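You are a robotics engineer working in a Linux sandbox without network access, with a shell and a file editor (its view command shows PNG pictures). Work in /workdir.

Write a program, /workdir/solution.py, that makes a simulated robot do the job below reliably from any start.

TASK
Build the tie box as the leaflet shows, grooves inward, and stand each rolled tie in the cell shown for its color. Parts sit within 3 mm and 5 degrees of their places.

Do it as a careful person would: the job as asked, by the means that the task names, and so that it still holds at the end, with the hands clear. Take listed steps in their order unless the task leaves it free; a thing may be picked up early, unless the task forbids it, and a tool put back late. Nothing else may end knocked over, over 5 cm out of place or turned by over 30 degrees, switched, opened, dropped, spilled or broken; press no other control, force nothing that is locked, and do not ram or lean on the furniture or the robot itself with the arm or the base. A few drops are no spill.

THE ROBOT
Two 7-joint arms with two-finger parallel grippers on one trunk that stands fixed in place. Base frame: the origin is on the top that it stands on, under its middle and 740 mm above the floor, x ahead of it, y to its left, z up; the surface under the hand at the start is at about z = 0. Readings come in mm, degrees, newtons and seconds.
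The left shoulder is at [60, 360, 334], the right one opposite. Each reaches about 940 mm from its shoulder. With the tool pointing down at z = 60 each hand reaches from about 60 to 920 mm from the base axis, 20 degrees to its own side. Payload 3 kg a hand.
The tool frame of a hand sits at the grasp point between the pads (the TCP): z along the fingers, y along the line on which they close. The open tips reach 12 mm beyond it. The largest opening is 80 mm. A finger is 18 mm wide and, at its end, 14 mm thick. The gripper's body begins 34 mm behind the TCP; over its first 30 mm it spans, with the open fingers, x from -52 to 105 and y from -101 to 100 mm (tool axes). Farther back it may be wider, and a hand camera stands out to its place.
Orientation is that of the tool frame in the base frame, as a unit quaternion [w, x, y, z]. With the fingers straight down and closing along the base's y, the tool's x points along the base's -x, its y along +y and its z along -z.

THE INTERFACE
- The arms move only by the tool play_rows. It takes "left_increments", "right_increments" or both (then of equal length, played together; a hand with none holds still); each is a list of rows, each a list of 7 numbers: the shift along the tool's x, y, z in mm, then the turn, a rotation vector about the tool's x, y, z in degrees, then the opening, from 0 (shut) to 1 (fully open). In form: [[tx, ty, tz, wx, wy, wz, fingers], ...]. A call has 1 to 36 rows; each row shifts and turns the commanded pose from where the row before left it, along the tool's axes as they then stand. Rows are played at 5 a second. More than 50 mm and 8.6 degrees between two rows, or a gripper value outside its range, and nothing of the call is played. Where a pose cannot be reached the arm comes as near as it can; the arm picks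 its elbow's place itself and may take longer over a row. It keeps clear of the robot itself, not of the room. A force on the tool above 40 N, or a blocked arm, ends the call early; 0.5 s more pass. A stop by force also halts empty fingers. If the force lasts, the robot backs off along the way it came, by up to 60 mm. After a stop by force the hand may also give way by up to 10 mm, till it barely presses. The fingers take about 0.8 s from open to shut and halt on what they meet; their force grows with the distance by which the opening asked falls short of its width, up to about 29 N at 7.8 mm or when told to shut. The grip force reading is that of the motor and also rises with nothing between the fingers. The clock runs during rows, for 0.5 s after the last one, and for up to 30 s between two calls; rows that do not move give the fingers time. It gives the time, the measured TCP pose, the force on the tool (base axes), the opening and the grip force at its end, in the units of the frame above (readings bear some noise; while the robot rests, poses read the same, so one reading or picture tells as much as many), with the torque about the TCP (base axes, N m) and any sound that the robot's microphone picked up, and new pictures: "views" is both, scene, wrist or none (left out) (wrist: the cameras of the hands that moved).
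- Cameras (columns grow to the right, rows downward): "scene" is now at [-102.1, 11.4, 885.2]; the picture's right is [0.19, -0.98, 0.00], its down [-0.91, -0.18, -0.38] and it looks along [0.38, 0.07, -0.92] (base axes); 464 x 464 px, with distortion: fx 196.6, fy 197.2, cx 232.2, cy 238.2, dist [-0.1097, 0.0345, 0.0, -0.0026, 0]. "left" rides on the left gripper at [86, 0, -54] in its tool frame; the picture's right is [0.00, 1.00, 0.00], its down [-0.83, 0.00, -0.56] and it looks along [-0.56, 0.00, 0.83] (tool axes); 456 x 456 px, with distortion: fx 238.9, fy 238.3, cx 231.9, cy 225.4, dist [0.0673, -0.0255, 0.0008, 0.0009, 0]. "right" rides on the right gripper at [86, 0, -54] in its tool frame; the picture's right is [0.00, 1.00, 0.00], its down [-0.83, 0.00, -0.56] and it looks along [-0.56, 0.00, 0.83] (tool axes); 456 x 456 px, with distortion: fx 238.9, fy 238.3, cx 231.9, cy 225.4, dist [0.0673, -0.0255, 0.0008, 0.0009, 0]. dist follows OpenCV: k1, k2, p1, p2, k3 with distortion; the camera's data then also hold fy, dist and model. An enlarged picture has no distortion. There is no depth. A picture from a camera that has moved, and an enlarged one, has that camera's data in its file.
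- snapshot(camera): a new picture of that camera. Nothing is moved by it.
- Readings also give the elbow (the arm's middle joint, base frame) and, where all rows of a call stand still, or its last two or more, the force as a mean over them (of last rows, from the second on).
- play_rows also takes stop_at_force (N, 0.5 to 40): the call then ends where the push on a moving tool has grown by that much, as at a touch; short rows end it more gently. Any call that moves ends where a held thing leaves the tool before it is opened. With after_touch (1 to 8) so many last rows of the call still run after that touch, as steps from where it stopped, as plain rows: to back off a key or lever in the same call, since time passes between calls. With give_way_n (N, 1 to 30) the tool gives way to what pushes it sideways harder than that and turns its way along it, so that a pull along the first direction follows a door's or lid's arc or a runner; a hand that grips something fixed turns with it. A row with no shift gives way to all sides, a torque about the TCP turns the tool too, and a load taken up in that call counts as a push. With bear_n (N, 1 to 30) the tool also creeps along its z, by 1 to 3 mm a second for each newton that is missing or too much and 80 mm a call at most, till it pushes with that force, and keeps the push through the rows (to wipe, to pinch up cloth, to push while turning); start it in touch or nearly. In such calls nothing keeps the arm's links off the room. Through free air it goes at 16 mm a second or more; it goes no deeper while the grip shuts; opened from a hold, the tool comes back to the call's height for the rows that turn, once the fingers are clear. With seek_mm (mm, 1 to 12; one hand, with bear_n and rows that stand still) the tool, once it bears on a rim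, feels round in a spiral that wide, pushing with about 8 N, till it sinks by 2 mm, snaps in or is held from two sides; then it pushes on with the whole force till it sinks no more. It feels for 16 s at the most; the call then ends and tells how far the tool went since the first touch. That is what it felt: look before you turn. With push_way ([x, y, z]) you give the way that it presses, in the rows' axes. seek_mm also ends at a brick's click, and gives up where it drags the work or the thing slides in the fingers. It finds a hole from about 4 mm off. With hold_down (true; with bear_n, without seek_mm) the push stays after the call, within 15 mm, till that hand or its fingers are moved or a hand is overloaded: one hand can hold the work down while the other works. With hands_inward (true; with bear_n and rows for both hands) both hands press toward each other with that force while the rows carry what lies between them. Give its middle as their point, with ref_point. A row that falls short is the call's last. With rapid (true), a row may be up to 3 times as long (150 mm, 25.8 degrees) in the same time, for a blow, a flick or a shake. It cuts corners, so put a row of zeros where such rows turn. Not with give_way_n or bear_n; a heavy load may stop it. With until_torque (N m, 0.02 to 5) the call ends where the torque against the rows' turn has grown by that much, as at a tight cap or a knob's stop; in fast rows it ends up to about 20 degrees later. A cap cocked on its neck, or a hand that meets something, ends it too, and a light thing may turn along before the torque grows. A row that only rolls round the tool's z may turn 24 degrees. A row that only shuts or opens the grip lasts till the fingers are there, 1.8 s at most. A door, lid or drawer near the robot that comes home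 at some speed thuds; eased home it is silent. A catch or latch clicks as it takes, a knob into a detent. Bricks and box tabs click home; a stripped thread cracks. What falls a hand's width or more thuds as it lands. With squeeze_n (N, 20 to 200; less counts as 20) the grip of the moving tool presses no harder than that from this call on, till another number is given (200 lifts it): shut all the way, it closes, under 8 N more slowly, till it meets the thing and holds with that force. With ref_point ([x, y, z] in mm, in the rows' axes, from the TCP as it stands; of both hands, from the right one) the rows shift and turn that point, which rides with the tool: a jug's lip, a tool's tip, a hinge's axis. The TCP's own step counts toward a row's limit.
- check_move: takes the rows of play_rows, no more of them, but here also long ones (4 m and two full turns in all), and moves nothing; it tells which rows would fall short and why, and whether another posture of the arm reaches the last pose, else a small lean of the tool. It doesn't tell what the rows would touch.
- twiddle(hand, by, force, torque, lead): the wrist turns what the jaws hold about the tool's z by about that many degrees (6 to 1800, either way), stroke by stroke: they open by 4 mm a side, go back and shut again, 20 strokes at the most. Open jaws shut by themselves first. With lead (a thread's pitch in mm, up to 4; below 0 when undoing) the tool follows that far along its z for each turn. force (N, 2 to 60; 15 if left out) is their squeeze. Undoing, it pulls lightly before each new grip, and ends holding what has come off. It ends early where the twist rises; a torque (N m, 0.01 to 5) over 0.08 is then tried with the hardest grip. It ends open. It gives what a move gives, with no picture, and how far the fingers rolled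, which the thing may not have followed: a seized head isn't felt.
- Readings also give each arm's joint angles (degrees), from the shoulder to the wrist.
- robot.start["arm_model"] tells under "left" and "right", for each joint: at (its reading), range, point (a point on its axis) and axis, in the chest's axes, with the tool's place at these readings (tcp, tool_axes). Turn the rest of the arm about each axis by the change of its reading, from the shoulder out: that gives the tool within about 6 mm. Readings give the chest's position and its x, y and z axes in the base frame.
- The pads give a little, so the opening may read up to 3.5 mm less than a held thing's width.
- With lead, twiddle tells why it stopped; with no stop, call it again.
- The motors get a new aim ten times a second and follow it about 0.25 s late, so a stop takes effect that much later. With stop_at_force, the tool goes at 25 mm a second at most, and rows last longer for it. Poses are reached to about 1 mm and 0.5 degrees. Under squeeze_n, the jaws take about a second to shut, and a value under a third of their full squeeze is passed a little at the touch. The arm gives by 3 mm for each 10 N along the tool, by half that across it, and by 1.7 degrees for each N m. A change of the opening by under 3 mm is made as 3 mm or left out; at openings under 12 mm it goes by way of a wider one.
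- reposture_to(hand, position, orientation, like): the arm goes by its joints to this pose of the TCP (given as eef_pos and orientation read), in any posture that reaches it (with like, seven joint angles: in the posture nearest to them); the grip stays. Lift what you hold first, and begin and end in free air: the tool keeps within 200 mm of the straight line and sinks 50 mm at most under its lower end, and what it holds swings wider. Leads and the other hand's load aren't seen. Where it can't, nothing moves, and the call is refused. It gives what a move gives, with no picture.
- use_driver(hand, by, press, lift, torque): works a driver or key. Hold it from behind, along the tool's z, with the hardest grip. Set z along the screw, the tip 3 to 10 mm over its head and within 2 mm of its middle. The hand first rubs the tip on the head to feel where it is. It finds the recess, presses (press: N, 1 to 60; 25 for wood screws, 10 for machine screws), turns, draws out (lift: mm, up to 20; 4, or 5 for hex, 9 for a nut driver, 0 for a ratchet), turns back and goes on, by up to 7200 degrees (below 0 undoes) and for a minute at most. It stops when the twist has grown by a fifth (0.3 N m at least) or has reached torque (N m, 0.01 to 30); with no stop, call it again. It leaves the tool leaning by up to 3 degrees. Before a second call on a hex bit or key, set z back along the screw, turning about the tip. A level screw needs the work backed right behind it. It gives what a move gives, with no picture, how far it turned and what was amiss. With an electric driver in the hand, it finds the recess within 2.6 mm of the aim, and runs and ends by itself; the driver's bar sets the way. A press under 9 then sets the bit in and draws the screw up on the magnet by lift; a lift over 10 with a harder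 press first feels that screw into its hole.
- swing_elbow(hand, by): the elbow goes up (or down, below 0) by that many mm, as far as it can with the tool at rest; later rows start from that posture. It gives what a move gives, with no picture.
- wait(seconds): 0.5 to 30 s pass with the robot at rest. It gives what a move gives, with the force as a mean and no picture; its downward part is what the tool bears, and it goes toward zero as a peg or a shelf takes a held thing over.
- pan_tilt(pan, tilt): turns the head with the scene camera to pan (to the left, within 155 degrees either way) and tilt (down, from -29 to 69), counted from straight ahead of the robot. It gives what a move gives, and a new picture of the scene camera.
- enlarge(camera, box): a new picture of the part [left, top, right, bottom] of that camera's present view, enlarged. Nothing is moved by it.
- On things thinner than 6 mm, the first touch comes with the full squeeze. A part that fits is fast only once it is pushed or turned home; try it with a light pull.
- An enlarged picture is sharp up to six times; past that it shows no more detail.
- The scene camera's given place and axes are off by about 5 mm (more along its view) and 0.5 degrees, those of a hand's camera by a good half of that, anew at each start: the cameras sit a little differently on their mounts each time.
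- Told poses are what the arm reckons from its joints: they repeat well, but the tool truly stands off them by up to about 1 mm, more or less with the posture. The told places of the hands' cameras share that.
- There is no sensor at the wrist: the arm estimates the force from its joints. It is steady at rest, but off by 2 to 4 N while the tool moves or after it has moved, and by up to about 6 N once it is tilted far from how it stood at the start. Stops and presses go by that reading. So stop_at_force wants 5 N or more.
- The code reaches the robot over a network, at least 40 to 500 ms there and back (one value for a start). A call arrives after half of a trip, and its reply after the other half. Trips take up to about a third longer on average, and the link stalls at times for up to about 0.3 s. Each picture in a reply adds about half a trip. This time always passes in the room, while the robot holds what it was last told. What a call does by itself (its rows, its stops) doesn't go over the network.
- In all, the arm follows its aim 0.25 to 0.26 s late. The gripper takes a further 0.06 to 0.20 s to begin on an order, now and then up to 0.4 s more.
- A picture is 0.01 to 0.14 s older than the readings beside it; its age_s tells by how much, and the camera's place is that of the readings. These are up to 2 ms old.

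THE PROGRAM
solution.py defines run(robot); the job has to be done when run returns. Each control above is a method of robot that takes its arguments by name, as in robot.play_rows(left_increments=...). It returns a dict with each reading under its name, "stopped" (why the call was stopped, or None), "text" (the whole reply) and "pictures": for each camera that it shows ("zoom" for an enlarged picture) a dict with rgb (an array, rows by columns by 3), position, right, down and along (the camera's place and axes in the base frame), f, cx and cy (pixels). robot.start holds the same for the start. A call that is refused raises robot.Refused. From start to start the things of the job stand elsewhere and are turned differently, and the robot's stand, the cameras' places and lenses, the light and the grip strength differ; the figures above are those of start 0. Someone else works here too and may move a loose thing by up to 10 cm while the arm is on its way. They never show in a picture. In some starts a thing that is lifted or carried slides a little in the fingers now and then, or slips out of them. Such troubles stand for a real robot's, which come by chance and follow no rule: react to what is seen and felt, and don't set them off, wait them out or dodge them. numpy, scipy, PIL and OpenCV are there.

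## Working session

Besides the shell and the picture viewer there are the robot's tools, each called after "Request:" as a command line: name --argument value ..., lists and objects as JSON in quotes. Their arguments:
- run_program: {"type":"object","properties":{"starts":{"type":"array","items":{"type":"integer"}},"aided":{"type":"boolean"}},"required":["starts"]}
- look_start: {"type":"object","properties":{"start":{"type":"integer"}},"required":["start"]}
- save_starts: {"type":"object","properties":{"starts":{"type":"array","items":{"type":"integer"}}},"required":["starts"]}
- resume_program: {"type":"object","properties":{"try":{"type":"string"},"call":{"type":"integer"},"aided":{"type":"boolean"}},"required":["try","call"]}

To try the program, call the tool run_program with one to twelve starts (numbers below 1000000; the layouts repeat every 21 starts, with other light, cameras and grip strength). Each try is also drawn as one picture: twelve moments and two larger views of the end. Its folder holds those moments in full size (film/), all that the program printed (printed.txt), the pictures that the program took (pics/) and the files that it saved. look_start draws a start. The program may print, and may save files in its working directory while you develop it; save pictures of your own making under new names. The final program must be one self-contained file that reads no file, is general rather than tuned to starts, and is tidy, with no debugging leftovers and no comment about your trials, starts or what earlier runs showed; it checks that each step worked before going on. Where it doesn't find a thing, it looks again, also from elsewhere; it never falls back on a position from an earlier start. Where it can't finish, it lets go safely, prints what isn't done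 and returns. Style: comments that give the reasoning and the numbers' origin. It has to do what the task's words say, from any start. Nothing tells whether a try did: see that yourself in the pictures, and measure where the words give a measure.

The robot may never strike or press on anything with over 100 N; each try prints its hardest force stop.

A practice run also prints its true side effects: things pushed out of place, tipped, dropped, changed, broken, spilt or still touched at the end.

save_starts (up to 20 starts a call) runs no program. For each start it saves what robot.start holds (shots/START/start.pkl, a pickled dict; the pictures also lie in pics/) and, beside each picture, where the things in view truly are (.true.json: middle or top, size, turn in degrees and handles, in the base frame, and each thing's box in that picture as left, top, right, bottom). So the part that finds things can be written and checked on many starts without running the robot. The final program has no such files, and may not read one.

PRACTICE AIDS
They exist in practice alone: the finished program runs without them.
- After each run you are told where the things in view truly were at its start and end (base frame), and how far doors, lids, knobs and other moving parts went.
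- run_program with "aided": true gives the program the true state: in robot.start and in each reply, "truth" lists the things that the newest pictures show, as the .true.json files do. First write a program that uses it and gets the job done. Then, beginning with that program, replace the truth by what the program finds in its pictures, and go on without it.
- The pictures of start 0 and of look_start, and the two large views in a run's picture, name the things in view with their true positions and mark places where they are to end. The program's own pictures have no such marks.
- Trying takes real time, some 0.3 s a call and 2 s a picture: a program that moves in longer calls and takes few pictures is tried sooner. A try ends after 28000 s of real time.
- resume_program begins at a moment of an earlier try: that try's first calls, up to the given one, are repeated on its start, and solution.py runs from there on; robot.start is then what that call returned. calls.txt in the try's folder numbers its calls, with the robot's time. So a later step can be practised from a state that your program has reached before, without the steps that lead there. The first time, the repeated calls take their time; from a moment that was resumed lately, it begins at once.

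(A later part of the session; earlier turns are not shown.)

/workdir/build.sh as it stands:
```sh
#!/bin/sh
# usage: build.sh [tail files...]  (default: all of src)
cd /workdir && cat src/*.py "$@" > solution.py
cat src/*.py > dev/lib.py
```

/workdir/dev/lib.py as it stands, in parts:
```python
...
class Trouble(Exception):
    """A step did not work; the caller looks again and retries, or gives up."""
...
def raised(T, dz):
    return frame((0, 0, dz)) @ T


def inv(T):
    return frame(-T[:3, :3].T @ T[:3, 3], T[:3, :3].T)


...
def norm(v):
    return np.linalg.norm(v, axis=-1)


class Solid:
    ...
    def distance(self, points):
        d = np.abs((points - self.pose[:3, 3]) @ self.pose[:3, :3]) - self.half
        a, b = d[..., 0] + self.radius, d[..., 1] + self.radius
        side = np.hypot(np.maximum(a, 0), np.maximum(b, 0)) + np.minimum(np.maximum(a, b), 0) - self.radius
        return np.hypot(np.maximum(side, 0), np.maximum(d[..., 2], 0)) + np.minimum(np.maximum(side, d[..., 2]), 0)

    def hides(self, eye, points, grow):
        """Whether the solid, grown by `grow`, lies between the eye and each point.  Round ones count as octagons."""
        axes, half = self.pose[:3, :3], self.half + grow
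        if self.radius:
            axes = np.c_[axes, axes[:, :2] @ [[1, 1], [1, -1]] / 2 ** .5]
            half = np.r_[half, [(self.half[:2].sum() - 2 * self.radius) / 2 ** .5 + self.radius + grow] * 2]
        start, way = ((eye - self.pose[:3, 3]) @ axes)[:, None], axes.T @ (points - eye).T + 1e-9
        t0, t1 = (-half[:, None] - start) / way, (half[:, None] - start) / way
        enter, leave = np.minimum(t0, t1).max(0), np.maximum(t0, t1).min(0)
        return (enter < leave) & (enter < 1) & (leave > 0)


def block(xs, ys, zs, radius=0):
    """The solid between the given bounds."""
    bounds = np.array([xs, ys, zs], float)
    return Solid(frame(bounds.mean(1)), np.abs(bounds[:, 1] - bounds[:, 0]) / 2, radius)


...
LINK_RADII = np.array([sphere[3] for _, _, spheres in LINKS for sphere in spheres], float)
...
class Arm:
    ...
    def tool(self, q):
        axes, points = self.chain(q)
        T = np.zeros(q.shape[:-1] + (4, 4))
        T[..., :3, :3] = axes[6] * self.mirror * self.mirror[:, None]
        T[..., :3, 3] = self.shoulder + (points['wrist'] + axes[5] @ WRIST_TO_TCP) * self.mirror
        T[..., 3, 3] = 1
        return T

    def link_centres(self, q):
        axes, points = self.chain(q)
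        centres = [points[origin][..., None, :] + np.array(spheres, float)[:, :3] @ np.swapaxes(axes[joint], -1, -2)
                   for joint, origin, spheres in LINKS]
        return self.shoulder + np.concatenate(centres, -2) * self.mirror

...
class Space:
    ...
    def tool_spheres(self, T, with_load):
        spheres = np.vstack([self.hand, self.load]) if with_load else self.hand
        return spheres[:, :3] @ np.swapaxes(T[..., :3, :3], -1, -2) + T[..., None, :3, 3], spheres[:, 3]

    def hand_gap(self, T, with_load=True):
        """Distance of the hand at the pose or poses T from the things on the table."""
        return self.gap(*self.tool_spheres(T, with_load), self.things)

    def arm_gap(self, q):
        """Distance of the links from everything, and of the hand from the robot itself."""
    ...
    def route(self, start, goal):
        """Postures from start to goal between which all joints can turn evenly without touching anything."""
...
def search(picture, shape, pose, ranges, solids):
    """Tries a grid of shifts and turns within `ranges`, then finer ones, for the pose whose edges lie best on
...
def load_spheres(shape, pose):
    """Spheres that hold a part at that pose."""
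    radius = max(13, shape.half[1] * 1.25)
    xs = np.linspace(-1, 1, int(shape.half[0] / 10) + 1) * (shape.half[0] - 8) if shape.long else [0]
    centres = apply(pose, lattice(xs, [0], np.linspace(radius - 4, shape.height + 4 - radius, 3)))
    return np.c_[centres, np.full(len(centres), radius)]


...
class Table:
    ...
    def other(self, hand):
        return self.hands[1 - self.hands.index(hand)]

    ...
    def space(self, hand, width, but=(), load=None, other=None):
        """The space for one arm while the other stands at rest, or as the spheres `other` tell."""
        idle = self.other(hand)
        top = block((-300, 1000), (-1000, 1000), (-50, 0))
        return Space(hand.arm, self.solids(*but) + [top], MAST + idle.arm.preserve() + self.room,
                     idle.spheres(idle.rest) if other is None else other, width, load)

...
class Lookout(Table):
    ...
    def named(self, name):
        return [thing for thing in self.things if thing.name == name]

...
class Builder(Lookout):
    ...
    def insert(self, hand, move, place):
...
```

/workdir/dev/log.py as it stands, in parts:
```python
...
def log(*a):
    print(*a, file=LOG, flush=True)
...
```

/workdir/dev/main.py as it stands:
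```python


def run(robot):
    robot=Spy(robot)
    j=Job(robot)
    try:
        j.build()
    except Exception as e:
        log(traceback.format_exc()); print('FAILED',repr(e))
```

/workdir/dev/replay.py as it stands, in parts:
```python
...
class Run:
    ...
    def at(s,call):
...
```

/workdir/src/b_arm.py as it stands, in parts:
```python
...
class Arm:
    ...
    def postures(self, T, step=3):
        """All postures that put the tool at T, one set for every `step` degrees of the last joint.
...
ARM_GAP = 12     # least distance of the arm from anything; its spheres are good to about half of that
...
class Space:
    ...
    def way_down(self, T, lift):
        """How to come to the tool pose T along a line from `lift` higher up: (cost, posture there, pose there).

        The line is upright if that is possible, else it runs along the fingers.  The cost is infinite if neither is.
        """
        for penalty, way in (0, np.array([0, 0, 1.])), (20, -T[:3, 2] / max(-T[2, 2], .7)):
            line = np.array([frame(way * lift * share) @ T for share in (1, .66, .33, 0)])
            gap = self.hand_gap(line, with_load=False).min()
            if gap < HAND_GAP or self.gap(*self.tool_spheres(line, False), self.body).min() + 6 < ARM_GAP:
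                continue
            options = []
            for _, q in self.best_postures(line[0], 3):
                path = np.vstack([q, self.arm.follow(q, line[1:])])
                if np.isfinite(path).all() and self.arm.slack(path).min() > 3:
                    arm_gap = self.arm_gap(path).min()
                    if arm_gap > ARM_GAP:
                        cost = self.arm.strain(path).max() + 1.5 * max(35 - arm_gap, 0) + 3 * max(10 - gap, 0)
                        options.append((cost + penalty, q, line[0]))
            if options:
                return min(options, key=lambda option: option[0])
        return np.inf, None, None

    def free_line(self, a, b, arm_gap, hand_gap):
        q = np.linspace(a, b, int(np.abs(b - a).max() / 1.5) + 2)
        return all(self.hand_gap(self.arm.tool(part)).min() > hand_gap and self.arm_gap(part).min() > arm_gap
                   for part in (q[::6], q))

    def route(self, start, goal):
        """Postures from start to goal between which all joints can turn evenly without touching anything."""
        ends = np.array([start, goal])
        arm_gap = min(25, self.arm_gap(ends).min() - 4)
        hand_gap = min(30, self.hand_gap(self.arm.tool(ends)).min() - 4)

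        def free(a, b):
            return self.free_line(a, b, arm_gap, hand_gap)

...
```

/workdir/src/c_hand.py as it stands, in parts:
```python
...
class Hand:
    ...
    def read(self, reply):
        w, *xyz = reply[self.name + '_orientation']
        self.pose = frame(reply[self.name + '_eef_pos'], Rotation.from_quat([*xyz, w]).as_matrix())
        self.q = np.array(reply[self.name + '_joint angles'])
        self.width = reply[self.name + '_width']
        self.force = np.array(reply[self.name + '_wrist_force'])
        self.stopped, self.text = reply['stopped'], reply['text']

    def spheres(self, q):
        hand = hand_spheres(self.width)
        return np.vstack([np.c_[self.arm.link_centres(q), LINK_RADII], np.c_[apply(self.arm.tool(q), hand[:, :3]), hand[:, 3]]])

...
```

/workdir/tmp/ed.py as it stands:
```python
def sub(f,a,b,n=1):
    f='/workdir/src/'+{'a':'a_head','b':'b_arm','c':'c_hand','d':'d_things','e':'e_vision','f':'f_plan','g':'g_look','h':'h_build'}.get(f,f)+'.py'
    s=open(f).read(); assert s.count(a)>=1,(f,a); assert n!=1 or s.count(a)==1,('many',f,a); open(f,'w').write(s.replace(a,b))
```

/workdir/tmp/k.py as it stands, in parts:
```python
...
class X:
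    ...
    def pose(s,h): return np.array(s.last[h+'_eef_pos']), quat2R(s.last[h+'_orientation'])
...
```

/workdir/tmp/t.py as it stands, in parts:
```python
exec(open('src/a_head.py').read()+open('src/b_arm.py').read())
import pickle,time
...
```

```bash
cd /workdir && grep -n -E "=====|PECK|LOWER|seat |box |TROUBLE|Trouble:|DROPPED|SLID|REFUSED|CAL" runs/020_start29/log.txt | cut -c1-170 | head -90
```

```text
17:CAL left [ 0.04  2.64 -3.5  -0.18 -0.38 -0.28] base [269.25 155.56  -0.05] -4.81 px 0.087 2044 own [0.16 0.1  0.25 0.02 0.03 0.01]
30:CAL right [-2.56  0.55  0.57  0.01 -0.03 -0.14] base [269.13 155.45  -0.06] -5.05 px 0.08 2120 own [0.09 0.08 0.07 0.02 0.02 0.01]
31:CAL scene [-0.14 -3.35 11.59 -0.19 -0.08  0.33] base [269.13 155.45  -0.06] 174.95 px 0.248 255 own [0.   0.01 0.03 0.   0.   0.  ]
66:===== slide 27.78126271089931 [-108.5   73.     0. ] [ 23.32 -18.87  -0.  ] 1.16587297836274
72:  box 0.16 148 [ 0.59 -7.46 -0.12 -0.    0.04  2.48] z -0.19 tilt 0.03
73:TROUBLE Traceback (most recent call last):
78:<run_path>.Trouble: lost sight of the base
87:  box 0.12 208 [-6.15  6.72  0.06 -0.01  0.02 -1.29] z 0.00 tilt 0.00
88:  box 0.56 960 [-29.13  13.14   0.37  -0.     0.01   4.  ] z 0.30 tilt 0.01
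89:===== corner post right 1 lean 0 [ 0.  0. 51.] [108.5  73. ]
108:  box 0.52 332 [-4.09  0.81 -0.43  0.02  0.   -0.37] z -0.43 tilt 0.02
112:  box 0.69 256 [-0.    0.13 -0.13  0.02 -0.02 -0.11] z -0.56 tilt 0.05
116:  box 0.71 236 [-0.   -0.36  0.3  -0.03  0.02  0.06] z -0.26 tilt 0.02
117:PECK corner post [0. 0. 0.] [0. 0.] [-0.05 -0.42  2.45] [-0.25 -0.2  -4.38] IN [-0.4  1.  -0.8]
119:LOWER (0, 0) 0.7 [ 0.4 -0.8 -0.1] True
122:  box 0.70 196 [-0.    0.21 -0.06  0.01 -0.   -0.02] z -0.32 tilt 0.03
127:  box 0.49 560 [ 0.62  0.08  0.07 -0.    0.   -0.29] z -0.25 tilt 0.03
128:===== corner post right 1 lean 0 [ 0.  0. 51.] [108.5 -73. ]
145:  box 0.67 500 [-4.08 -0.39  0.38 -0.01  0.01  0.31] z 0.05 tilt 0.02
149:  box 0.85 592 [-0.06 -0.22 -0.    0.02  0.02  0.02] z 0.05 tilt 0.04
153:  box 0.79 560 [-0.01  0.02 -0.02 -0.    0.   -0.06] z 0.04 tilt 0.04
154:PECK corner post [0. 0. 0.] [0. 0.] [ 0.3  -0.14  2.61] [ 0.44 -0.07 -3.65] IN [0.5 1.5 0.5]
156:LOWER (0, 0) 0.2 [0.1 0.4 4.3] False
159:  box 0.74 532 [-0.42  0.28 -0.25 -0.02 -0.   -0.15] z -0.21 tilt 0.02
164:  box 0.47 828 [ 0.72  0.08  0.33  0.01 -0.03  0.23] z 0.12 tilt 0.03
165:===== corner post right 43 lean 10 [ 0.    0.   52.04] [-108.5  -73. ]
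186:  box 0.70 676 [ 0.66 -1.27  0.55  0.03  0.01  0.12] z 0.34 tilt 0.06
190:  box 0.69 436 [ 0.27 -0.03 -0.21 -0.05 -0.03 -0.07] z 0.13 tilt 0.00
194:  box 0.65 412 [-0.07 -0.15 -0.08 -0.   -0.   -0.03] z 0.05 tilt 0.01
195:PECK corner post [0. 0. 0.] [0. 0.] [-0.18 -0.    2.14] [ 0.07  0.2  -4.64] IN [-0.1  0.4 -0.2]
197:LOWER (0, 0) 0.0 [-1.2  2.5  2.8] False
200:  box 0.63 364 [ 0.27 -0.17  0.11  0.01  0.   -0.02] z 0.16 tilt 0.01
205:  box 0.78 1180 [-0.13  0.21 -0.22  0.09 -0.    0.11] z -0.07 tilt 0.10
206:  seat corner post 0.95 True [-0.46 -0.34 -0.    0.01  0.   -0.21]
207:===== corner post left 48 lean 30 [ 0.  0. 54.] [-108.5   73. ]
228:  box 0.91 460 [-2.04  1.27  0.26  0.01  0.    0.09] z 0.26 tilt 0.01
234:  box 0.91 408 [ 0.41 -0.06  0.04 -0.    0.    0.02] z 0.29 tilt 0.01
238:  box 0.92 416 [ 0.1  -0.19  0.03  0.    0.   -0.01] z 0.32 tilt 0.01
239:PECK corner post [0. 0. 0.] [0. 0.] [-0.13 -0.51  2.59] [ 0.45  0.22 -4.85] IN [-1.1  0.4 -0.7]
241:LOWER (0, 0) -0.7 [-1.3  0.2  4.6] False
244:  box 0.90 408 [ 0.23  0.18  0.   -0.    0.    0.02] z 0.32 tilt 0.01
249:  box 0.89 856 [ 0.05  0.09 -0.04  0.    0.    0.06] z 0.28 tilt 0.01
250:  seat corner post 1.00 True [-0.24 -0.25  0.    0.    0.   -0.03]
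253:  box 0.63 2272 [ 0.18 -0.19  0.34  0.05  0.13 -0.04] z 0.34 tilt 0.14
254:  seat corner post 0.65 True [ 0.6   1.48 -0.   -0.03  0.    2.68]
255:  seat corner post 0.26 False [-0.25 -0.25  0.    0.    0.    0.  ]
256:  seat corner post 0.91 True [-0.38 -0.87 -0.   -0.   -0.   -0.48]
257:  seat corner post 0.93 True [-0.79 -0.3  -0.    0.   -0.   -0.11]
260:  box 0.66 2212 [-0.26  0.05  0.36  0.02  0.08  0.03] z 0.36 tilt 0.09
261:  seat corner post 0.59 False [ 0.6   1.48 -0.   -0.03  0.    2.68]
262:  seat corner post 0.22 False [-0.25 -0.25  0.    0.    0.    0.  ]
263:  seat corner post 0.92 True [-0.34 -0.96 -0.   -0.   -0.   -0.4 ]
264:  seat corner post 0.88 True [-0.88 -0.14 -0.   -0.01 -0.    0.15]
268:  box 0.66 2236 [-0.16 -0.09  0.15  0.07  0.02 -0.01] z 0.15 tilt 0.07
269:  seat corner post 0.57 False [ 0.6   1.48 -0.   -0.03  0.    2.68]
270:  seat corner post 0.25 False [-0.25 -0.25  0.    0.    0.    0.  ]
271:  seat corner post 0.88 True [-0.21 -0.9  -0.    0.    0.   -0.4 ]
272:  seat corner post 0.90 True [-0.84 -0.08 -0.   -0.   -0.   -0.02]
275:  box 0.60 1984 [ 0.07 -0.11  0.32  0.02  0.05 -0.03] z 0.32 tilt 0.05
276:  seat corner post 0.37 False [ 0.6   1.48 -0.   -0.03  0.    2.68]
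277:  seat corner post 0.21 False [-0.25 -0.25  0.    0.    0.    0.  ]
278:  seat corner post 0.90 True [-0.22 -0.94  0.    0.01 -0.   -0.55]
279:  seat corner post 0.78 True [-1.04 -0.06  0.    0.   -0.    0.39]
280:TROUBLE Traceback (most recent call last):
286:<run_path>.Trouble: cannot see in the box: corner post
293:  box 0.67 2412 [-0.25  0.18  0.34  0.07  0.02  0.04] z 0.34 tilt 0.07
294:  seat corner post 0.60 True [ 0.44  1.62 -0.   -0.02 -0.    3.24]
295:  seat corner post 0.19 False [-0.25 -0.25  0.    0.    0.    0.  ]
296:  seat corner post 0.91 True [-0.2  -0.92 -0.   -0.    0.   -0.44]
297:  seat corner post 0.87 True [-0.94 -0.03 -0.   -0.    0.    0.14]
300:  box 0.66 2212 [ 0.36 -0.31  0.11  0.01  0.02  0.02] z 0.11 tilt 0.02
301:  seat corner post 0.56 False [ 0.44  1.62 -0.   -0.02 -0.    3.24]
302:  seat corner post 0.18 False [-0.25 -0.25  0.    0.    0.    0.  ]
303:  seat corner post 0.91 True [-0.16 -0.95 -0.   -0.01 -0.   -0.34]
304:  seat corner post 0.88 True [-0.91  0.1  -0.   -0.01 -0.    0.11]
308:  box 0.67 2280 [-0.34  0.19  0.38  0.05 -0.01 -0.03] z 0.38 tilt 0.05
309:  seat corner post 0.57 False [ 0.44  1.62 -0.   -0.02 -0.    3.24]
310:  seat corner post 0.19 False [-0.25 -0.25  0.    0.    0.    0.  ]
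311:  seat corner post 0.87 True [-0.11 -0.86 -0.    0.01  0.   -0.53]
312:  seat corner post 0.92 True [-0.89  0.07 -0.   -0.   -0.   -0.17]
315:  box 0.59 1972 [ 0.25 -0.35  0.11  0.01  0.03 -0.02] z 0.11 tilt 0.03
316:  seat corner post 0.49 False [ 0.44  1.62 -0.   -0.02 -0.    3.24]
317:  seat corner post 0.21 False [-0.25 -0.25  0.    0.    0.    0.  ]
318:  seat corner post 0.89 True [-0.13 -0.9  -0.    0.   -0.   -0.42]
319:  seat corner post 0.80 True [-1.08  0.01  0.   -0.   -0.    0.29]
320:TROUBLE Traceback (most recent call last):
326:<run_path>.Trouble: cannot see in the box: corner post
333:  box 0.68 2444 [ 0.01  0.4   0.29  0.05 -0.02  0.02] z 0.29 tilt 0.05
334:  seat corner post 0.66 True [ 0.28  1.75 -0.   -0.02 -0.    3.25]
335:  seat corner post 0.22 False [-0.25 -0.25  0.    0.    0.    0.  ]
```

```bash
cd /workdir && ./build.sh dev/log.py dev/main.py && cat > tmp/t26.py <<'E'
import sys,time; sys.path.insert(0,'dev')
from replay import *
r=Run('020_start26'); j,h,p=r.at(502)
j.room=[block((700, 2000), (-2000, 2000), (-100, 1500)), block((-900, 2000), (-2000, -700), (-100, 1500))]
t=j.named('purple tie')[0]; j.things.remove(t)
q=h.q; T=h.arm.tool(q); ih=inv(raised(T,-55))@t.pose
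o=j.other(h)
sp=j.space(h,51.3,(),load_spheres(t.shape,ih),o.spheres(o.q))
print(q,sp.arm_gap(q),sp.hand_gap(T))
links=h.arm.link_centres(q); hand,hr=sp.tool_spheres(T,True)
for s in sp.body+sp.things:
    a=(s.distance(links)-LINK_RADII); b=s.distance(hand)-hr
    if min(a[5:].min(),b.min())<60: print(s.pose[:3,3],s.half,a[5:].min().round(),a[5:].argmin()+5,b.min().round(),b.argmin())
for g in ([28,-4,44,148,-44,45,-140.],[-12,-9,24,140,-30,57,-92.]):
    Q=np.linspace(q,g,15); print(sp.arm_gap(Q),sp.hand_gap(h.arm.tool(Q)))
    t0=time.time()
    try: print(sp.route(q,np.array(g)),time.time()-t0)
    except Trouble as e: print(e,time.time()-t0)
E
OMP_NUM_THREADS=1 python tmp/t26.py
```

```text
[  35.2   33.2   44.8  134.3  -65.5    0.6 -163.9] 30.654346207546624 51.0
[-78.32   0.   496.65] [ 17.  17. 400.] 54.0 17 66.0 2
[  60.1 -360.1  115. ] [ 68.  68. 115.] 125.0 22 47.0 20
[  17.1 -360.1   74.5] [122.   87.   74.5] 142.0 22 45.0 3
[  60.1 -360.1   74.5] [100.   75.   74.5] 152.0 22 58.0 33
[350.   0. -25.] [ 650. 1000.   25.] 203.0 17 51.0 33
[30.65 25.28 22.6  23.27 27.67 35.76 47.21 61.49 78.08 85.04 87.54 89.92 92.19 94.36 96.46] [51.   50.57 51.   52.32 53.68 41.84 26.53 14.63  8.73 10.8  18.01 28.15 40.41 43.9  53.31]
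no free way for the arm 3.6242294311523438
[ 30.65  14.05  50.66 100.58 102.02 103.31 104.44 105.41 106.23 106.88 107.37 101.25 101.41  99.06  94.06] [ 51.    47.68  -0.94 -39.05  -8.53  -0.4   10.02  31.28  66.91  59.37  61.5   71.68  75.61 113.86 162.27]
no free way for the arm 3.8108251094818115
```

```bash
cd /workdir && for s in 31 34; do echo == $s; n=$(grep -n "does not go home" runs/020_start$s/log.txt | head -1 | cut -d: -f1); m=$(head -$n runs/020_start$s/log.txt | grep -n "=====" | tail -1 | cut -d: -f1); sed -n "${m},${n}p" runs/020_start$s/log.txt | grep -E "=====|PECK|LOWER|ends|load|box" | cut -c1-150 | head -40; done
```

```text
== 31
===== cross divider left 51 lean 30 [-27.   0.  40.] [35.5  0. ]
  load 0.96 304 [-0.03  0.52 -0.01  0.01  0.3  -0.01] 
  box 0.89 3204 [ 0.15 -0.45 -0.28 -0.09 -0.06 -0.  ] z -0.28 tilt 0.11
  load 0.99 316 [-0.03  0.51 -0.01  0.    0.6  -0.  ] 
  box 0.79 3272 [-0.1   0.07 -0.01 -0.04 -0.02 -0.01] z -0.29 tilt 0.16
  load 0.97 312 [0.04 0.5  0.03 0.   0.02 0.01] 
  box 0.86 3580 [-0.04  0.12 -0.22 -0.02  0.01 -0.  ] z -0.50 tilt 0.18
PECK cross divider [71.  0.  0.] (0, 0) [-0.71  0.01  1.78] [ 0.19  0.16 -3.66] IN [ 0.1 -1.1 -1. ]
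  load 0.99 316 [-0.01  0.5   0.01  0.    0.87  0.  ] 
  box 0.81 3536 [ 0.15 -0.1   0.24  0.02  0.   -0.01] z -0.27 tilt 0.16
  load 0.99 316 [ 0.02  0.52  0.02  0.01  0.93 -0.01] 
  box 0.85 3620 [-0.12 -0.08  0.24 -0.04 -0.01  0.02] z -0.02 tilt 0.20
  load 0.97 304 [-0.02  0.52 -0.    0.01 -0.29 -0.01] 
  box 0.87 3412 [ 0.17 -0.02 -0.24  0.1   0.01  0.01] z -0.26 tilt 0.12
PECK cross divider [-71.  -0.  -0.] (0, 0) [0.37 0.03 2.83] [ 1.35 -0.27 -2.44] IN [ 0.3 -0.9 -0.7]
LOWER (0, 0) 44.6 [ 1.3  0.3 -0.1] True
  load 0.97 312 [-0.01  0.53  0.01  0.01 -0.75 -0.  ] 
  box 0.85 3228 [ 0.08  0.09  0.05  0.02  0.02 -0.03] z -0.21 tilt 0.09
  ends [ 0.17  0.24 44.53  0.17  0.15 44.55]
LOWER [0.6 0. ] 23.0 [0.5 0.1 0.4] True
  load 1.00 320 [-0.03  0.54 -0.    0.02 -1.27 -0.02] 
  box 0.86 2860 [-0.64  0.42  0.37  0.09  0.08  0.01] z 0.16 tilt 0.04
  ends [ 0.8  -0.01 22.43  0.8  -0.11 23.61]
LOWER [0.  0.6] 22.6 [ 0.7 -0.2  0.5] True
  load 0.96 308 [-0.01  0.53  0.01  0.02 -1.98 -0.02] 
  box 0.82 2708 [-0.25 -0.19  0.22  0.03 -0.01  0.06] z 0.38 tilt 0.06
  ends [ 1.05  0.72 21.5   1.02  0.5  24.35]
LOWER [-0.6  0. ] 23.0 [1.1 0.3 0.9] True
  load 0.99 316 [-0.01  0.53  0.01  0.02 -2.01 -0.02] 
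  box 0.74 2588 [ 0.16 -0.35  0.42  0.11  0.06  0.09] z 0.80 tilt 0.19
  ends [ 0.38 -0.22 22.66  0.37  0.22 22.84]
LOWER [-0.  -0.6] 22.8 [ 0.2 -0.3  1. ] True
  load 0.99 316 [-0.01  0.55  0.01  0.02 -2.07 -0.02] 
  box 0.61 2208 [-0.44 -0.42  0.77 -0.06 -0.14 -0.26] z 1.57 tilt 0.13
  ends [ 0.29 -1.55 22.12  0.28 -0.45 21.59]
LOWER [1. 0.] 21.8 [ 0.9 -0.8  0.7] True
  load 0.99 316 [-0.01  0.53  0.01  0.02 -2.16 -0.02] 
  box 0.72 2564 [ 0.23  0.35 -0.79  0.05  0.07  0.05] z 0.78 tilt 0.15
  ends [ 0.42  0.41 22.77  0.42  0.28 22.48]
LOWER [0.71 0.71] 22.6 [0.2 0.7 2.4] True
== 34
===== cross divider right 46 lean 0 [-27.   0.  37.] [-35.5   0. ]
  load 0.93 496 [ 0.05  0.35  0.01  0.02  0.1  -0.08] 
  box 0.75 3952 [ 0.19 -0.23  0.06  0.02 -0.06  0.21] z 0.06 tilt 0.06
  load 0.88 484 [ 0.    0.34 -0.01  0.    1.   -0.07] 
  box 0.77 3984 [ 0.13 -0.31  0.19 -0.04  0.03  0.  ] z 0.25 tilt 0.03
  load 0.88 480 [ 0.01  0.39 -0.    0.02  2.68 -0.05] 
  box 0.77 4032 [-0.23  0.19 -0.03  0.01 -0.04  0.02] z 0.22 tilt 0.07
  load 0.87 476 [ 0.02  0.39  0.    0.02  2.89 -0.05] 
  box 0.76 3980 [-0.07  0.04  0.1  -0.04  0.02 -0.03] z 0.32 tilt 0.06
  load 0.89 500 [ 0.    0.4  -0.01  0.02  3.83 -0.02] 
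  box 0.76 3952 [ 0.06 -0.04 -0.17  0.01  0.   -0.  ] z 0.15 tilt 0.05
  load 0.88 492 [ 0.01  0.4  -0.01  0.03  3.46 -0.05] 
  box 0.77 4020 [ 0.    0.01  0.16  0.02 -0.01  0.02] z 0.31 tilt 0.05
  load 0.87 484 [ 0.02  0.39  0.    0.03  2.93 -0.05] 
  box 0.71 3676 [ 0.1   0.58 -0.05 -0.03  0.02  0.01] z 0.27 tilt 0.04
PECK cross divider [71.  0.  0.] (0, 0) [ 0.23 -0.09  2.87] [ 0.8   0.01 -3.29] IN [-0.2 -0.4  0.6]
  load 0.87 484 [ 0.02  0.39  0.    0.03  3.1  -0.04] 
  box 0.73 3708 [-0.03 -0.8   0.1   0.02 -0.01 -0.02] z 0.37 tilt 0.04
  load 0.85 468 [ 0.02  0.39 -0.    0.03  2.75 -0.04] 
  box 0.72 3720 [-0.12  0.03 -0.15 -0.01 -0.   -0.03] z 0.22 tilt 0.05
  load 0.92 472 [ 0.03  0.44 -0.    0.04  3.5   0.01] 
  box 0.67 3416 [-0.11 -0.09 -0.28 -0.02  0.03  0.02] z -0.05 tilt 0.06
PECK cross divider [-71.  -0.  -0.] (0, 0) [ 0.47 -0.03  2.21] [ 0.04 -0.11 -4.26] IN [-0.7 -1.6  0. ]
LOWER (0, 0) 16.1 [ 0.6 -1.4  1.9] True
  load 0.85 248 [-0.    0.57  0.01  0.04 -2.54  0.03] 
  box 0.55 2032 [ 0.05 -0.34  0.52  0.11 -0.11  0.06] z 0.47 tilt 0.13
  ends [ 4.11 -0.   10.43  3.09 -0.03 27.41]
LOWER [0.6 0. ] 16.2 [-0.2 -1.7  0.2] True
  load 0.80 260 [-0.01  0.55  0.    0.04 -3.27  0.06] 
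  box 0.62 2308 [-0.15  0.04  0.19 -0.36  0.01 -0.13] z 0.66 tilt 0.32
  ends [ 1.06 -0.35 16.06  1.06 -0.25 16.14]
LOWER [0.  0.6] 15.6 [ 1.5 -2.7 -1. ] True
  load 0.82 272 [-0.01  0.58 -0.    0.04 -3.38  0.07] 
  box 0.68 2468 [ 0.23 -0.33  0.11  0.08  0.07 -0.13] z 0.77 tilt 0.23
  ends [ 0.12  0.46 15.46  0.12  0.99 15.33]
LOWER [-0.6  0. ] 14.8 [ 0.5 -2.3  1.9] True
  load 0.82 268 [-0.    0.58 -0.    0.04 -3.59  0.06] 
  box 0.66 2428 [ 0.12  0.17 -0.22 -0.   -0.    0.16] z 0.55 tilt 0.24
  ends [-0.47  0.15 14.79 -0.48 -0.49 15.36]
LOWER [-0.  -0.6] 15.1 [-0.7 -2.4  3.2] True
```

```bash
cd /workdir && cat > tmp/lowstat.py <<'E'
import glob,re,sys
for f in sorted(glob.glob(f'runs/{sys.argv[1]}*/log.txt')):
    cur=None; out=[]
    for l in open(f):
        if l.startswith('====='):
            cur=[l[6:].split('[')[0].strip(),[],0]; out.append(cur)
        elif l.startswith('LOWER') and cur: cur[1].append(float(re.search(r'[\])] (-?[\d.]+) \[',l).group(1)))
        elif 'BLOCKED' in l and cur: cur[2]+=1
    for c in out:
        if len(c[1])>1 or c[2]>0: print(f.split('/')[1],c[0],'blocked',c[2],c[1][:9])
E
python tmp/lowstat.py 020; python tmp/lowstat.py 019
```

```text
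020_start21 long divider left 55 lean 30 blocked 1 [25.9, 25.0, 24.4, 24.0, 23.3, 22.7, 22.3, 22.0, 21.4]
020_start21 cross divider left 54 lean 30 blocked 0 [46.0, -0.2]
020_start21 cross divider right 53 lean 20 blocked 1 [1.5]
020_start22 long wall left 83 lean 30 blocked 0 [5.7, 6.2, 8.2, 10.2, 11.2, 11.4, 11.1, 11.4, 10.6]
020_start24 cross divider left 70 lean 30 blocked 0 [24.4, 0.2]
020_start31 cross divider left 51 lean 30 blocked 0 [44.6, 23.0, 22.6, 23.0, 22.8, 21.8, 22.6, 22.5, 22.3]
020_start31 cross divider right 18 lean 0 blocked 0 [21.7, 21.9, 22.1, 22.0, 21.9, 22.2, 22.0, 21.8, -0.8]
020_start31 cross divider left 36 lean 30 blocked 1 [24.2, 23.9, 23.7, 23.6, 23.3, 23.4, 1.1]
020_start33 cross divider right 64 lean 30 blocked 0 [22.9, 22.6, 22.2, 21.2, 0.0]
020_start34 short wall right 89 lean 20 blocked 1 [0.2]
020_start34 cross divider right 46 lean 0 blocked 0 [16.1, 16.2, 15.6, 14.8, 15.1, 15.6, 14.7, 14.4, 14.3]
020_start34 cross divider right 22 lean 0 blocked 0 [22.7, -0.1]
020_start36 cross divider left 134 lean -10 blocked 0 [21.1, -0.2]
019_start17 long divider left 43 lean 30 blocked 1 [0.3]
019_start17 cross divider right 63 lean 0 blocked 1 [43.2, -0.8]
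019_start17 cross divider left 62 lean 30 blocked 0 [24.0, 24.2, 24.5, 24.9, 23.9, 1.4]
019_start2 cross divider left 101 lean 30 blocked 0 [23.2, 0.4]
019_start2 cross divider left 109 lean 0 blocked 0 [20.8, 2.1]
```

```bash
cd /workdir && cat > tmp/lowstat2.py <<'E'
import glob,re,sys
import numpy as np
np.set_printoptions(precision=1,suppress=True,linewidth=200)
for f in sorted(glob.glob('runs/020*/log.txt')+glob.glob('runs/019*/log.txt')):
    cur=None; out=[]; ld=None
    for l in open(f):
        if l.startswith('  seat long divider'): ld=np.array(re.search(r'\[(.*)\]',l).group(1).split(),float)[[0,1,5]]
        if l.startswith('====='):
            cur=[l[6:].strip(),[],ld]; out.append(cur)
        elif l.startswith('  ends') and cur:
            v=np.array(re.search(r'\[(.*)\]',l).group(1).split(),float).reshape(2,3); cur[1].append(v.mean(0))
    for c in out:
        if c[0].startswith('cross') and c[1]: print(f.split('/')[1][4:],re.sub(r'\s+',' ',c[0][14:]),'LD',c[2],len(c[1]),*[x for x in (c[1] if len(c[1])<4 else c[1][:2]+c[1][-2:])])
E
python tmp/lowstat2.py; grep -n -E "load|LOWER|PECK" runs/020_start31/log.txt | sed -n '/cross divider/,$p' | head -0; n=$(grep -n "LOWER \[0.6 0. \] 23.0" runs/020_start31/log.txt | head -1 | cut -d: -f1); sed -n "$((n-14)),$((n+3))p" runs/020_start31/log.txt | cut -c1-140
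```

```text
start17 right 63 lean 0 [-27. 0. 37.] [35.5 0. ] LD [ 0.3 -0.2  0.1] 2 [ 0.8  0.1 43.1] [-0.6  0.3 -1.3]
start17 left 62 lean 30 [-27. 0. 40.] [-35.5 0. ] LD [-0.1 -0.   0.2] 6 [ 2.  -0.3 24.4] [ 1.1  0.1 24.6] [-0.5 -0.2 23.8] [-0.2  0.   0.6]
start2 left 101 lean 30 [29. 0. 40.] [-35.5 0. ] LD [ 0.9  0.2 -0.2] 2 [-0.1 -0.5 23.3] [ 0.2 -0.9  1.5]
start2 left 109 lean 0 [-27. 0. 37.] [35.5 0. ] LD [0.5 1.4 0.1] 2 [ 1.4  0.9 22. ] [1.8 0.6 2.4]
start9 right 38 lean 0 [15. 0. 37.] [-35.5 0. ] LD [-0.1  0.3  0.2] 1 [-0.5 -0.4 -0.3]
start9 right 25 lean 0 [-15. 0. 37.] [35.5 0. ] LD [0.1 0.3 0.2] 1 [0.9 0.4 0.1]
start21 left 54 lean 30 [-27. 0. 40.] [35.5 0. ] LD [ 0.6 -0.1 -0.2] 2 [-0.3 -0.2 45.9] [ 0.1 -0.1 -0. ]
start21 right 53 lean 20 [-27. 0. 39.05] [-35.5 0. ] LD [ 0.2 -0.2 -0.2] 1 [0.4 0.3 1.2]
start24 left 79 lean 30 [29. 0. 40.] [-35.5 0. ] LD [-0.5 -0.7 -0.1] 1 [ 0.7 -0.7 -0.2]
start24 left 70 lean 30 [-27. 0. 40.] [35.5 0. ] LD [-0.6 -0.7 -0. ] 2 [ 0.3  0.1 23.3] [ 0.1 -0.4 -0.5]
start26 left 35 lean 0 [-27. 0. 37.] [-35.5 0. ] LD [0.1 0.7 0.1] 1 [-1.4  0.7 -1.2]
start26 left 22 lean 0 [15. 0. 37.] [35.5 0. ] LD [ 0.1  0.7 -0. ] 1 [-0.7  0.8 -0.4]
start31 left 51 lean 30 [-27. 0. 40.] [35.5 0. ] LD [ 1.  -1.1  0.1] 17 [ 0.2  0.2 44.5] [ 0.8 -0.1 23. ] [-0.1 -0.3 21.3] [-0.1 -0.4 21.4]
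start31 right 18 lean 0 [15. 0. 37.] [-35.5 0. ] LD [ 1.  -1.5  0.1] 9 [-0.3 -0.4 22.2] [ 0.6  0.3 21.9] [ 0.6  1.  22. ] [-0.1 -0.  -1.3]
start31 left 36 lean 30 [-27. 0. 40.] [35.5 0. ] LD [-0.1 -0.3  0.1] 7 [ 1.5 -0.7 24.1] [ 1.   0.3 24.1] [-0.1 -0.2 23.3] [-0.1  0.6  0.3]
start33 right 62 lean 0 [-27. 0. 37.] [35.5 0. ] LD [-0.8  0.1 -0.1] 1 [-0.7 -1.1 -0.6]
start33 right 64 lean 30 [-27. 0. 40.] [-35.5 0. ] LD [-0.7  0.5  0. ] 5 [ 0.5 -0.3 22.9] [ 0.8 -0.4 22.4] [-1.   0.  21.7] [ 0.3 -0.6 -0.5]
start34 right 46 lean 0 [-27. 0. 37.] [-35.5 0. ] LD [-0.9  0.7 -0. ] 17 [ 3.6 -0.  18.9] [ 1.1 -0.3 16.1] [-0.2  0.1 14.1] [ 0.5  0.1 14.4]
start34 right 22 lean 0 [-15. 0. 37.] [-35.5 0. ] LD [-1.4 -0.5  0.1] 2 [ 0.2 -0.1 22.7] [ 0.7 -0.1 -0.1]
start34 right 60 lean 0 [-27. 0. 37.] [35.5 0. ] LD [-0.5 -0.1  0. ] 1 [-0.6 -0.1  0.4]
start36 left 134 lean -10 [-27. 0. 38.04] [35.5 0. ] LD [ 0.2 -0.4 -0.1] 2 [-0.1  0.5 21.7] [ 1.6  0.8 -0.1]
start36 right 139 lean 30 [29. 0. 40.] [-35.5 0. ] LD [-0.3 -0.1 -0.1] 1 [ 1.1  0.2 -0.7]
  load 0.99 316 [ 0.02  0.52  0.02  0.01  0.93 -0.01] 
  box 0.85 3620 [-0.12 -0.08  0.24 -0.04 -0.01  0.02] z -0.02 tilt 0.20
#407 t611 rows l 1 [273.7 148.1 105.7] F [ 0.3 -0.9 -0.7] w 5.0 left joints allow a turn about the tool's z of: [220.0, -100.0] STOP
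#408 pic left [0, 0, 456, 456]
  load 0.97 304 [-0.02  0.52 -0.    0.01 -0.29 -0.01] 
  box 0.87 3412 [ 0.17 -0.02 -0.24  0.1   0.01  0.01] z -0.26 tilt 0.12
PECK cross divider [-71.  -0.  -0.] (0, 0) [0.37 0.03 2.83] [ 1.35 -0.27 -2.44] IN [ 0.3 -0.9 -0.7]
#409 t613 rows l 9 [271.5 148.3 102.9] F [ 1.3  0.3 -0.1] w 5.0 left joints allow a turn about the tool's z of: [220.0, -100.0] STOP
LOWER (0, 0) 44.6 [ 1.3  0.3 -0.1] True
#410 pic left [0, 0, 456, 456]
  load 0.97 312 [-0.01  0.53  0.01  0.01 -0.75 -0.  ] 
  box 0.85 3228 [ 0.08  0.09  0.05  0.02  0.02 -0.03] z -0.21 tilt 0.09
  ends [ 0.17  0.24 44.53  0.17  0.15 44.55]
#411 t616 rows l 9 [272.  148.5  81.4] F [0.5 0.1 0.4] w 5.0 left joints allow a turn about the tool's z of: [220.0, -100.0] STOP
LOWER [0.6 0. ] 23.0 [0.5 0.1 0.4] True
#412 pic left [0, 0, 456, 456]
  load 1.00 320 [-0.03  0.54 -0.    0.02 -1.27 -0.02] 
  box 0.86 2860 [-0.64  0.42  0.37  0.09  0.08  0.01] z 0.16 tilt 0.04
```

```bash
cd /workdir && cp -r src tmp/src_020 && cat > tmp/e1.py <<'E'
import sys; sys.path.insert(0,'tmp')
from ed import sub
sub('a','''    def hides(self, eye, points, grow):
        """Whether the solid, grown by `grow`, lies between the eye and each point.  Round ones count as octagons."""
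''','''    def entry(self, eye, points, grow):
        """At what share of the way from the eye to each point the solid, grown by `grow`, is met; infinite if never.

        Round solids count as octagons.
        """
''')
sub('a','''        return (enter < leave) & (enter < 1) & (leave > 0)
''','''        return np.where((enter < leave) & (leave > 0), enter, np.inf)

    def hides(self, eye, points, grow):
        return self.entry(eye, points, grow) < 1
''')
s=open('src/b_arm.py').read()
i=s.index('    def route(self, start, goal):')
s=s[:i]+'''    def arc(self, start, goal, height, inward):
        """Postures that lead the tool round the shoulder, with its lowest point at `height` or more.

        The arc is drawn in by the share `inward` at its middle.  None if the arm cannot follow it.
        """
        tools = self.arm.tool(np.array([start, goal]))
        centres, radii = self.tool_spheres(tools, True)
        lows = (centres[..., 2] - radii).min(1)
        a, b = (tools[:, :2, 3] - self.arm.shoulder[:2]) @ (1, 1j)
        path = [start]
        for share in np.linspace(0, 1, int(max(np.abs(goal - start).max() / 35, abs(b - a) / 140)) + 2):
            even = start + share * (goal - start)
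            T = self.arm.tool(even)
            centres, radii = self.tool_spheres(T, True)
            at = a * (b / a) ** share * (1 - inward * np.sin(np.pi * share))
            T[:2, 3] = self.arm.shoulder[:2] + (at.real, at.imag)
            T[2, 3] += max(height, np.interp(share, (0, 1), lows)) - (centres[:, 2] - radii).min()
            if norm(T[:3, 3] - tools[:, :3, 3]).min() > 10 or 0 < share < 1:
                q = self.arm.postures(T, 1.5)
                q = q[np.argsort(norm(q - even) + norm(q - path[-1]))[:30]]
                if not len(q) or norm(q[0] - even) > 90:
                    return None
                path.append(q[np.argmin(np.arange(len(q)) + 3 * np.maximum(30 - self.arm_gap(q), 0))])
        return path[1:] + [goal]

    def route(self, start, goal):
        """Postures from start to goal between which all joints can turn evenly without touching anything.

        A part is carried just high enough to clear the ties, so that it does not fall far if it slips.
        """
        ends = np.array([start, goal])
        room = np.array([self.arm_gap(ends).min(), self.hand_gap(self.arm.tool(ends)).min()]) - 4
        for margins in (25, 25), (ARM_GAP, 10):
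            def free(a, b):
                return self.free_line(a, b, *np.minimum(room, margins))

            if not len(self.load) and free(start, goal):
                return [goal]
            for height, inward in itertools.product((85, 115, 160, 230, 320), (0, .15, -.15, .3)):
                path = self.arc(start, goal, height, inward)
                if path and all(map(free, [start] + path, path)):
                    return path
            path = self.detour(start, goal, free)
            if path:
                return path
        raise Trouble('no free way for the arm')

    def detour(self, start, goal, free):
        """Grows a tree of postures from either end till they meet; stepping aside means mostly going up and over."""
        random = np.random.default_rng(0)
        trees = [[[start]], [[goal]]]
        for attempt in range(1500):
            tree, other = trees[attempt % 2], trees[1 - attempt % 2]
            spread = 10 + attempt / 15
            aim = start + random.random() * (goal - start) + spread * random.normal((0, -.5, 0, -1, 0, 1.2, 0), 1)
            aim = np.clip(aim, self.arm.limits[:, 0] + 8, self.arm.limits[:, 1] - 8)
            branch = min(tree, key=lambda path: norm(path[-1] - aim))
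            aim = branch[-1] + (aim - branch[-1]) * min(1, random.choice((8, 20, 45)) / np.abs(aim - branch[-1]).max())
            if not free(branch[-1], aim):
                continue
            tree.append(branch + [aim])
            meeting = min(other, key=lambda path: norm(path[-1] - aim))
            if free(aim, meeting[-1]):
                path = (tree[-1] + meeting[::-1])[::-1 if attempt % 2 else 1]
                short = [0]
                while short[-1] < len(path) - 1:
                    short.append(next(j for j in range(len(path) - 1, short[-1], -1)
                                      if j == short[-1] + 1 or free(path[short[-1]], path[j])))
                return [path[j] for j in short[1:]]
        return None
'''
open('src/b_arm.py','w').write(s)
sub('b','''        The line is upright if that is possible, else it runs along the fingers.  The cost is infinite if neither is.
        """
        for penalty, way in (0, np.array([0, 0, 1.])), (20, -T[:3, 2] / max(-T[2, 2], .7)):
''','''        The line is as steep as the pads' plane allows, or else it runs along the fingers.
        The cost is infinite if neither is possible.
        """
        steepest = (0, 0, 1) - T[2, 1] * T[:3, 1]
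        for penalty, way in (0, steepest / max(steepest[2], .7)), (20, -T[:3, 2] / max(-T[2, 2], .7)):
''')
E
python tmp/e1.py && ./build.sh dev/log.py dev/main.py && cat > tmp/routes.py <<'E'
import sys,time,re; sys.path.insert(0,'dev')
from replay import *
for run in sys.argv[1:]:
    r=Run(run); calls=sorted(r.st)
    for a,b in zip(calls,calls[1:]):
        for i in (0,1):
            ha,hb=r.st[a]['hands'][i],r.st[b]['hands'][i]
            if hb[3] and not ha[3]:
                j,h,p=r.at(b); h=j.hands[i]; o=j.other(h)
                j.room=[block((700, 2000), (-2000, 2000), (-100, 1500)), block((-900, 2000), (-2000, -700), (-100, 1500))]
                sp=j.space(h,h.width,(),load_spheres(h.held.shape,h.in_hand),o.spheres(o.q))
                t0=time.time()
                try:
                    path=[ha[1]]+sp.route(ha[1],hb[1])
                    Q=np.vstack([np.linspace(x,y,8) for x,y in zip(path,path[1:])]); T=h.arm.tool(Q)@h.in_hand
                    old=h.arm.tool(np.linspace(ha[1],hb[1],20))
                    print(run,hb[3],h.name,len(path)-1,'zmax %.0f tilt %.0f'%(T[:,2,3].max(),max(map(tilt_of,T))),'len %.0f / %.0f'%(norm(np.diff(T[:,:3,3],axis=0)).sum(),norm(T[-1,:3,3]-T[0,:3,3])),'jl %.0f/%.0f'%(sum(np.abs(x-y).max() for x,y in zip(path,path[1:])),np.abs(ha[1]-hb[1]).max()),'%.1fs'%(time.time()-t0))
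                except Trouble as e: print(run,hb[3],e,time.time()-t0)
E
OMP_NUM_THREADS=1 python tmp/t26.py | tail -8; OMP_NUM_THREADS=1 python tmp/routes.py 020_start21 020_start33 020_start36
```

```text
[  60.1 -360.1  115. ] [ 68.  68. 115.] 125.0 22 47.0 20
[  17.1 -360.1   74.5] [122.   87.   74.5] 142.0 22 45.0 3
[  60.1 -360.1   74.5] [100.   75.   74.5] 152.0 22 58.0 33
[350.   0. -25.] [ 650. 1000.   25.] 203.0 17 51.0 33
[30.65 25.28 22.6  23.27 27.67 35.76 47.21 61.49 78.08 85.04 87.54 89.92 92.19 94.36 96.46] [51.   50.57 51.   52.32 53.68 41.84 26.53 14.63  8.73 10.8  18.01 28.15 40.41 43.9  53.31]
[array([  37.37,   22.72,   44.18,  137.47,  -58.6 ,   24.6 , -157.43]), array([  29.52,   -7.5 ,   49.57,  130.15,  -43.11,   53.67, -136.38]), array([  28.,   -4.,   44.,  148.,  -44.,   45., -140.])] 0.6100685596466064
[ 30.65  14.05  50.66 100.58 102.02 103.31 104.44 105.41 106.23 106.88 107.37 101.25 101.41  99.06  94.06] [ 51.    47.68  -0.94 -39.05  -8.53  -0.4   10.02  31.28  66.91  59.37  61.5   71.68  75.61 113.86 162.27]
[array([  34.71,   23.02,   49.72,  137.64,  -64.36,   18.61, -146.97]), array([  31.44,   21.65,   50.23,  136.1 ,  -61.11,   33.3 , -134.6 ]), array([  24.52,    5.71,   56.85,  134.81,  -48.65,   51.62, -130.41]), array([-12.,  -9.,  24., 140., -30.,  57., -92.])] 2.3213300704956055
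020_start21 corner post right 6 zmax 119 tilt 0 len 443 / 327 jl 138/121 0.1s
020_start21 corner post right 5 zmax 120 tilt 1 len 419 / 307 jl 102/89 0.1s
020_start21 corner post right 5 zmax 89 tilt 14 len 245 / 181 jl 124/97 0.0s
020_start21 corner post right 10 zmax 122 tilt 40 len 785 / 628 jl 310/246 0.2s
020_start21 long wall left 5 zmax 100 tilt 8 len 479 / 411 jl 88/84 0.0s
020_start21 long wall left 4 zmax 90 tilt 1 len 467 / 397 jl 98/86 0.0s
020_start21 short wall left 5 zmax 90 tilt 1 len 479 / 426 jl 78/73 0.0s
020_start21 short wall left 2 zmax 195 tilt 42 len 644 / 191 jl 235/216 0.2s
020_start21 long divider left 5 zmax 120 tilt 1 len 459 / 350 jl 67/49 0.1s
020_start21 long divider right 6 zmax 122 tilt 2 len 661 / 539 jl 143/83 0.1s
020_start21 cross divider left 5 zmax 119 tilt 0 len 392 / 298 jl 63/48 0.1s
020_start21 cross divider right 7 zmax 139 tilt 19 len 318 / 212 jl 187/166 0.2s
020_start21 green tie right 7 zmax 119 tilt 1 len 439 / 374 jl 193/179 0.2s
020_start21 purple tie right 9 zmax 111 tilt 0 len 454 / 341 jl 280/272 0.2s
020_start21 white tie right 2 zmax 119 tilt 0 len 188 / 135 jl 17/11 0.1s
020_start21 red tie right 4 zmax 124 tilt 1 len 471 / 316 jl 114/89 0.2s
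020_start21 blue tie left 5 zmax 121 tilt 21 len 576 / 504 jl 103/89 0.1s
020_start21 yellow tie right 3 zmax 110 tilt 0 len 224 / 192 jl 43/34 0.0s
020_start33 corner post right 6 zmax 89 tilt 0 len 428 / 369 jl 117/110 0.1s
020_start33 corner post left 4 zmax 120 tilt 0 len 262 / 153 jl 45/29 0.1s
020_start33 corner post left 5 zmax 121 tilt 6 len 463 / 334 jl 88/39 0.1s
020_start33 corner post right 5 zmax 122 tilt 7 len 467 / 355 jl 99/76 0.1s
020_start33 long wall left 4 zmax 100 tilt 8 len 456 / 394 jl 94/81 0.0s
020_start33 long wall left 8 zmax 143 tilt 16 len 637 / 455 jl 222/194 0.2s
020_start33 short wall left 5 zmax 96 tilt 7 len 480 / 426 jl 78/72 0.0s
020_start33 short wall right 6 zmax 120 tilt 32 len 321 / 224 jl 154/144 0.1s
020_start33 short wall right 7 zmax 90 tilt 1 len 828 / 729 jl 217/188 0.1s
020_start33 long divider left 5 zmax 120 tilt 1 len 479 / 370 jl 66/54 0.2s
020_start33 cross divider right 5 zmax 121 tilt 3 len 341 / 263 jl 85/77 0.1s
020_start33 cross divider right 2 zmax 210 tilt 22 len 792 / 238 jl 88/67 0.3s
020_start33 green tie right 5 zmax 121 tilt 3 len 489 / 427 jl 94/80 0.2s
020_start33 purple tie left 4 zmax 110 tilt 4 len 459 / 405 jl 63/58 0.1s
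020_start33 white tie left 3 zmax 111 tilt 1 len 221 / 193 jl 73/69 0.0s
020_start33 red tie right 4 zmax 120 tilt 2 len 470 / 406 jl 79/64 0.1s
020_start33 blue tie right 3 zmax 121 tilt 1 len 260 / 202 jl 40/30 0.1s
020_start33 yellow tie right 5 zmax 111 tilt 1 len 492 / 458 jl 97/69 0.1s
020_start36 corner post right 7 zmax 89 tilt 0 len 186 / 138 jl 149/144 0.1s
020_start36 corner post right 4 zmax 90 tilt 1 len 286 / 234 jl 92/65 0.0s
020_start36 corner post left 4 zmax 119 tilt 1 len 363 / 251 jl 51/18 0.1s
020_start36 corner post right 7 zmax 119 tilt 15 len 305 / 194 jl 209/169 0.2s
020_start36 long wall left 6 zmax 104 tilt 9 len 547 / 456 jl 147/141 0.1s
020_start36 long wall left 5 zmax 90 tilt 1 len 524 / 441 jl 104/104 0.0s
020_start36 short wall left 2 zmax 110 tilt 22 len 653 / 439 jl 145/145 0.1s
020_start36 short wall left 2 zmax 120 tilt 17 len 562 / 253 jl 185/185 0.1s
020_start36 long divider left 5 zmax 120 tilt 1 len 518 / 394 jl 85/72 0.1s
020_start36 cross divider left 2 zmax 368 tilt 49 len 1159 / 334 jl 148/143 0.2s
020_start36 cross divider right 2 zmax 333 tilt 18 len 649 / 234 jl 76/61 0.3s
020_start36 green tie right 9 zmax 119 tilt 0 len 611 / 547 jl 269/261 0.2s
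020_start36 purple tie right 3 zmax 111 tilt 5 len 311 / 265 jl 72/65 0.0s
020_start36 white tie right 3 zmax 119 tilt 2 len 254 / 196 jl 77/68 0.1s
020_start36 red tie right 4 zmax 123 tilt 1 len 550 / 416 jl 110/100 0.2s
020_start36 blue tie right 5 zmax 121 tilt 1 len 530 / 424 jl 70/53 0.2s
020_start36 yellow tie left 3 zmax 110 tilt 5 len 247 / 201 jl 66/54 0.1s
```

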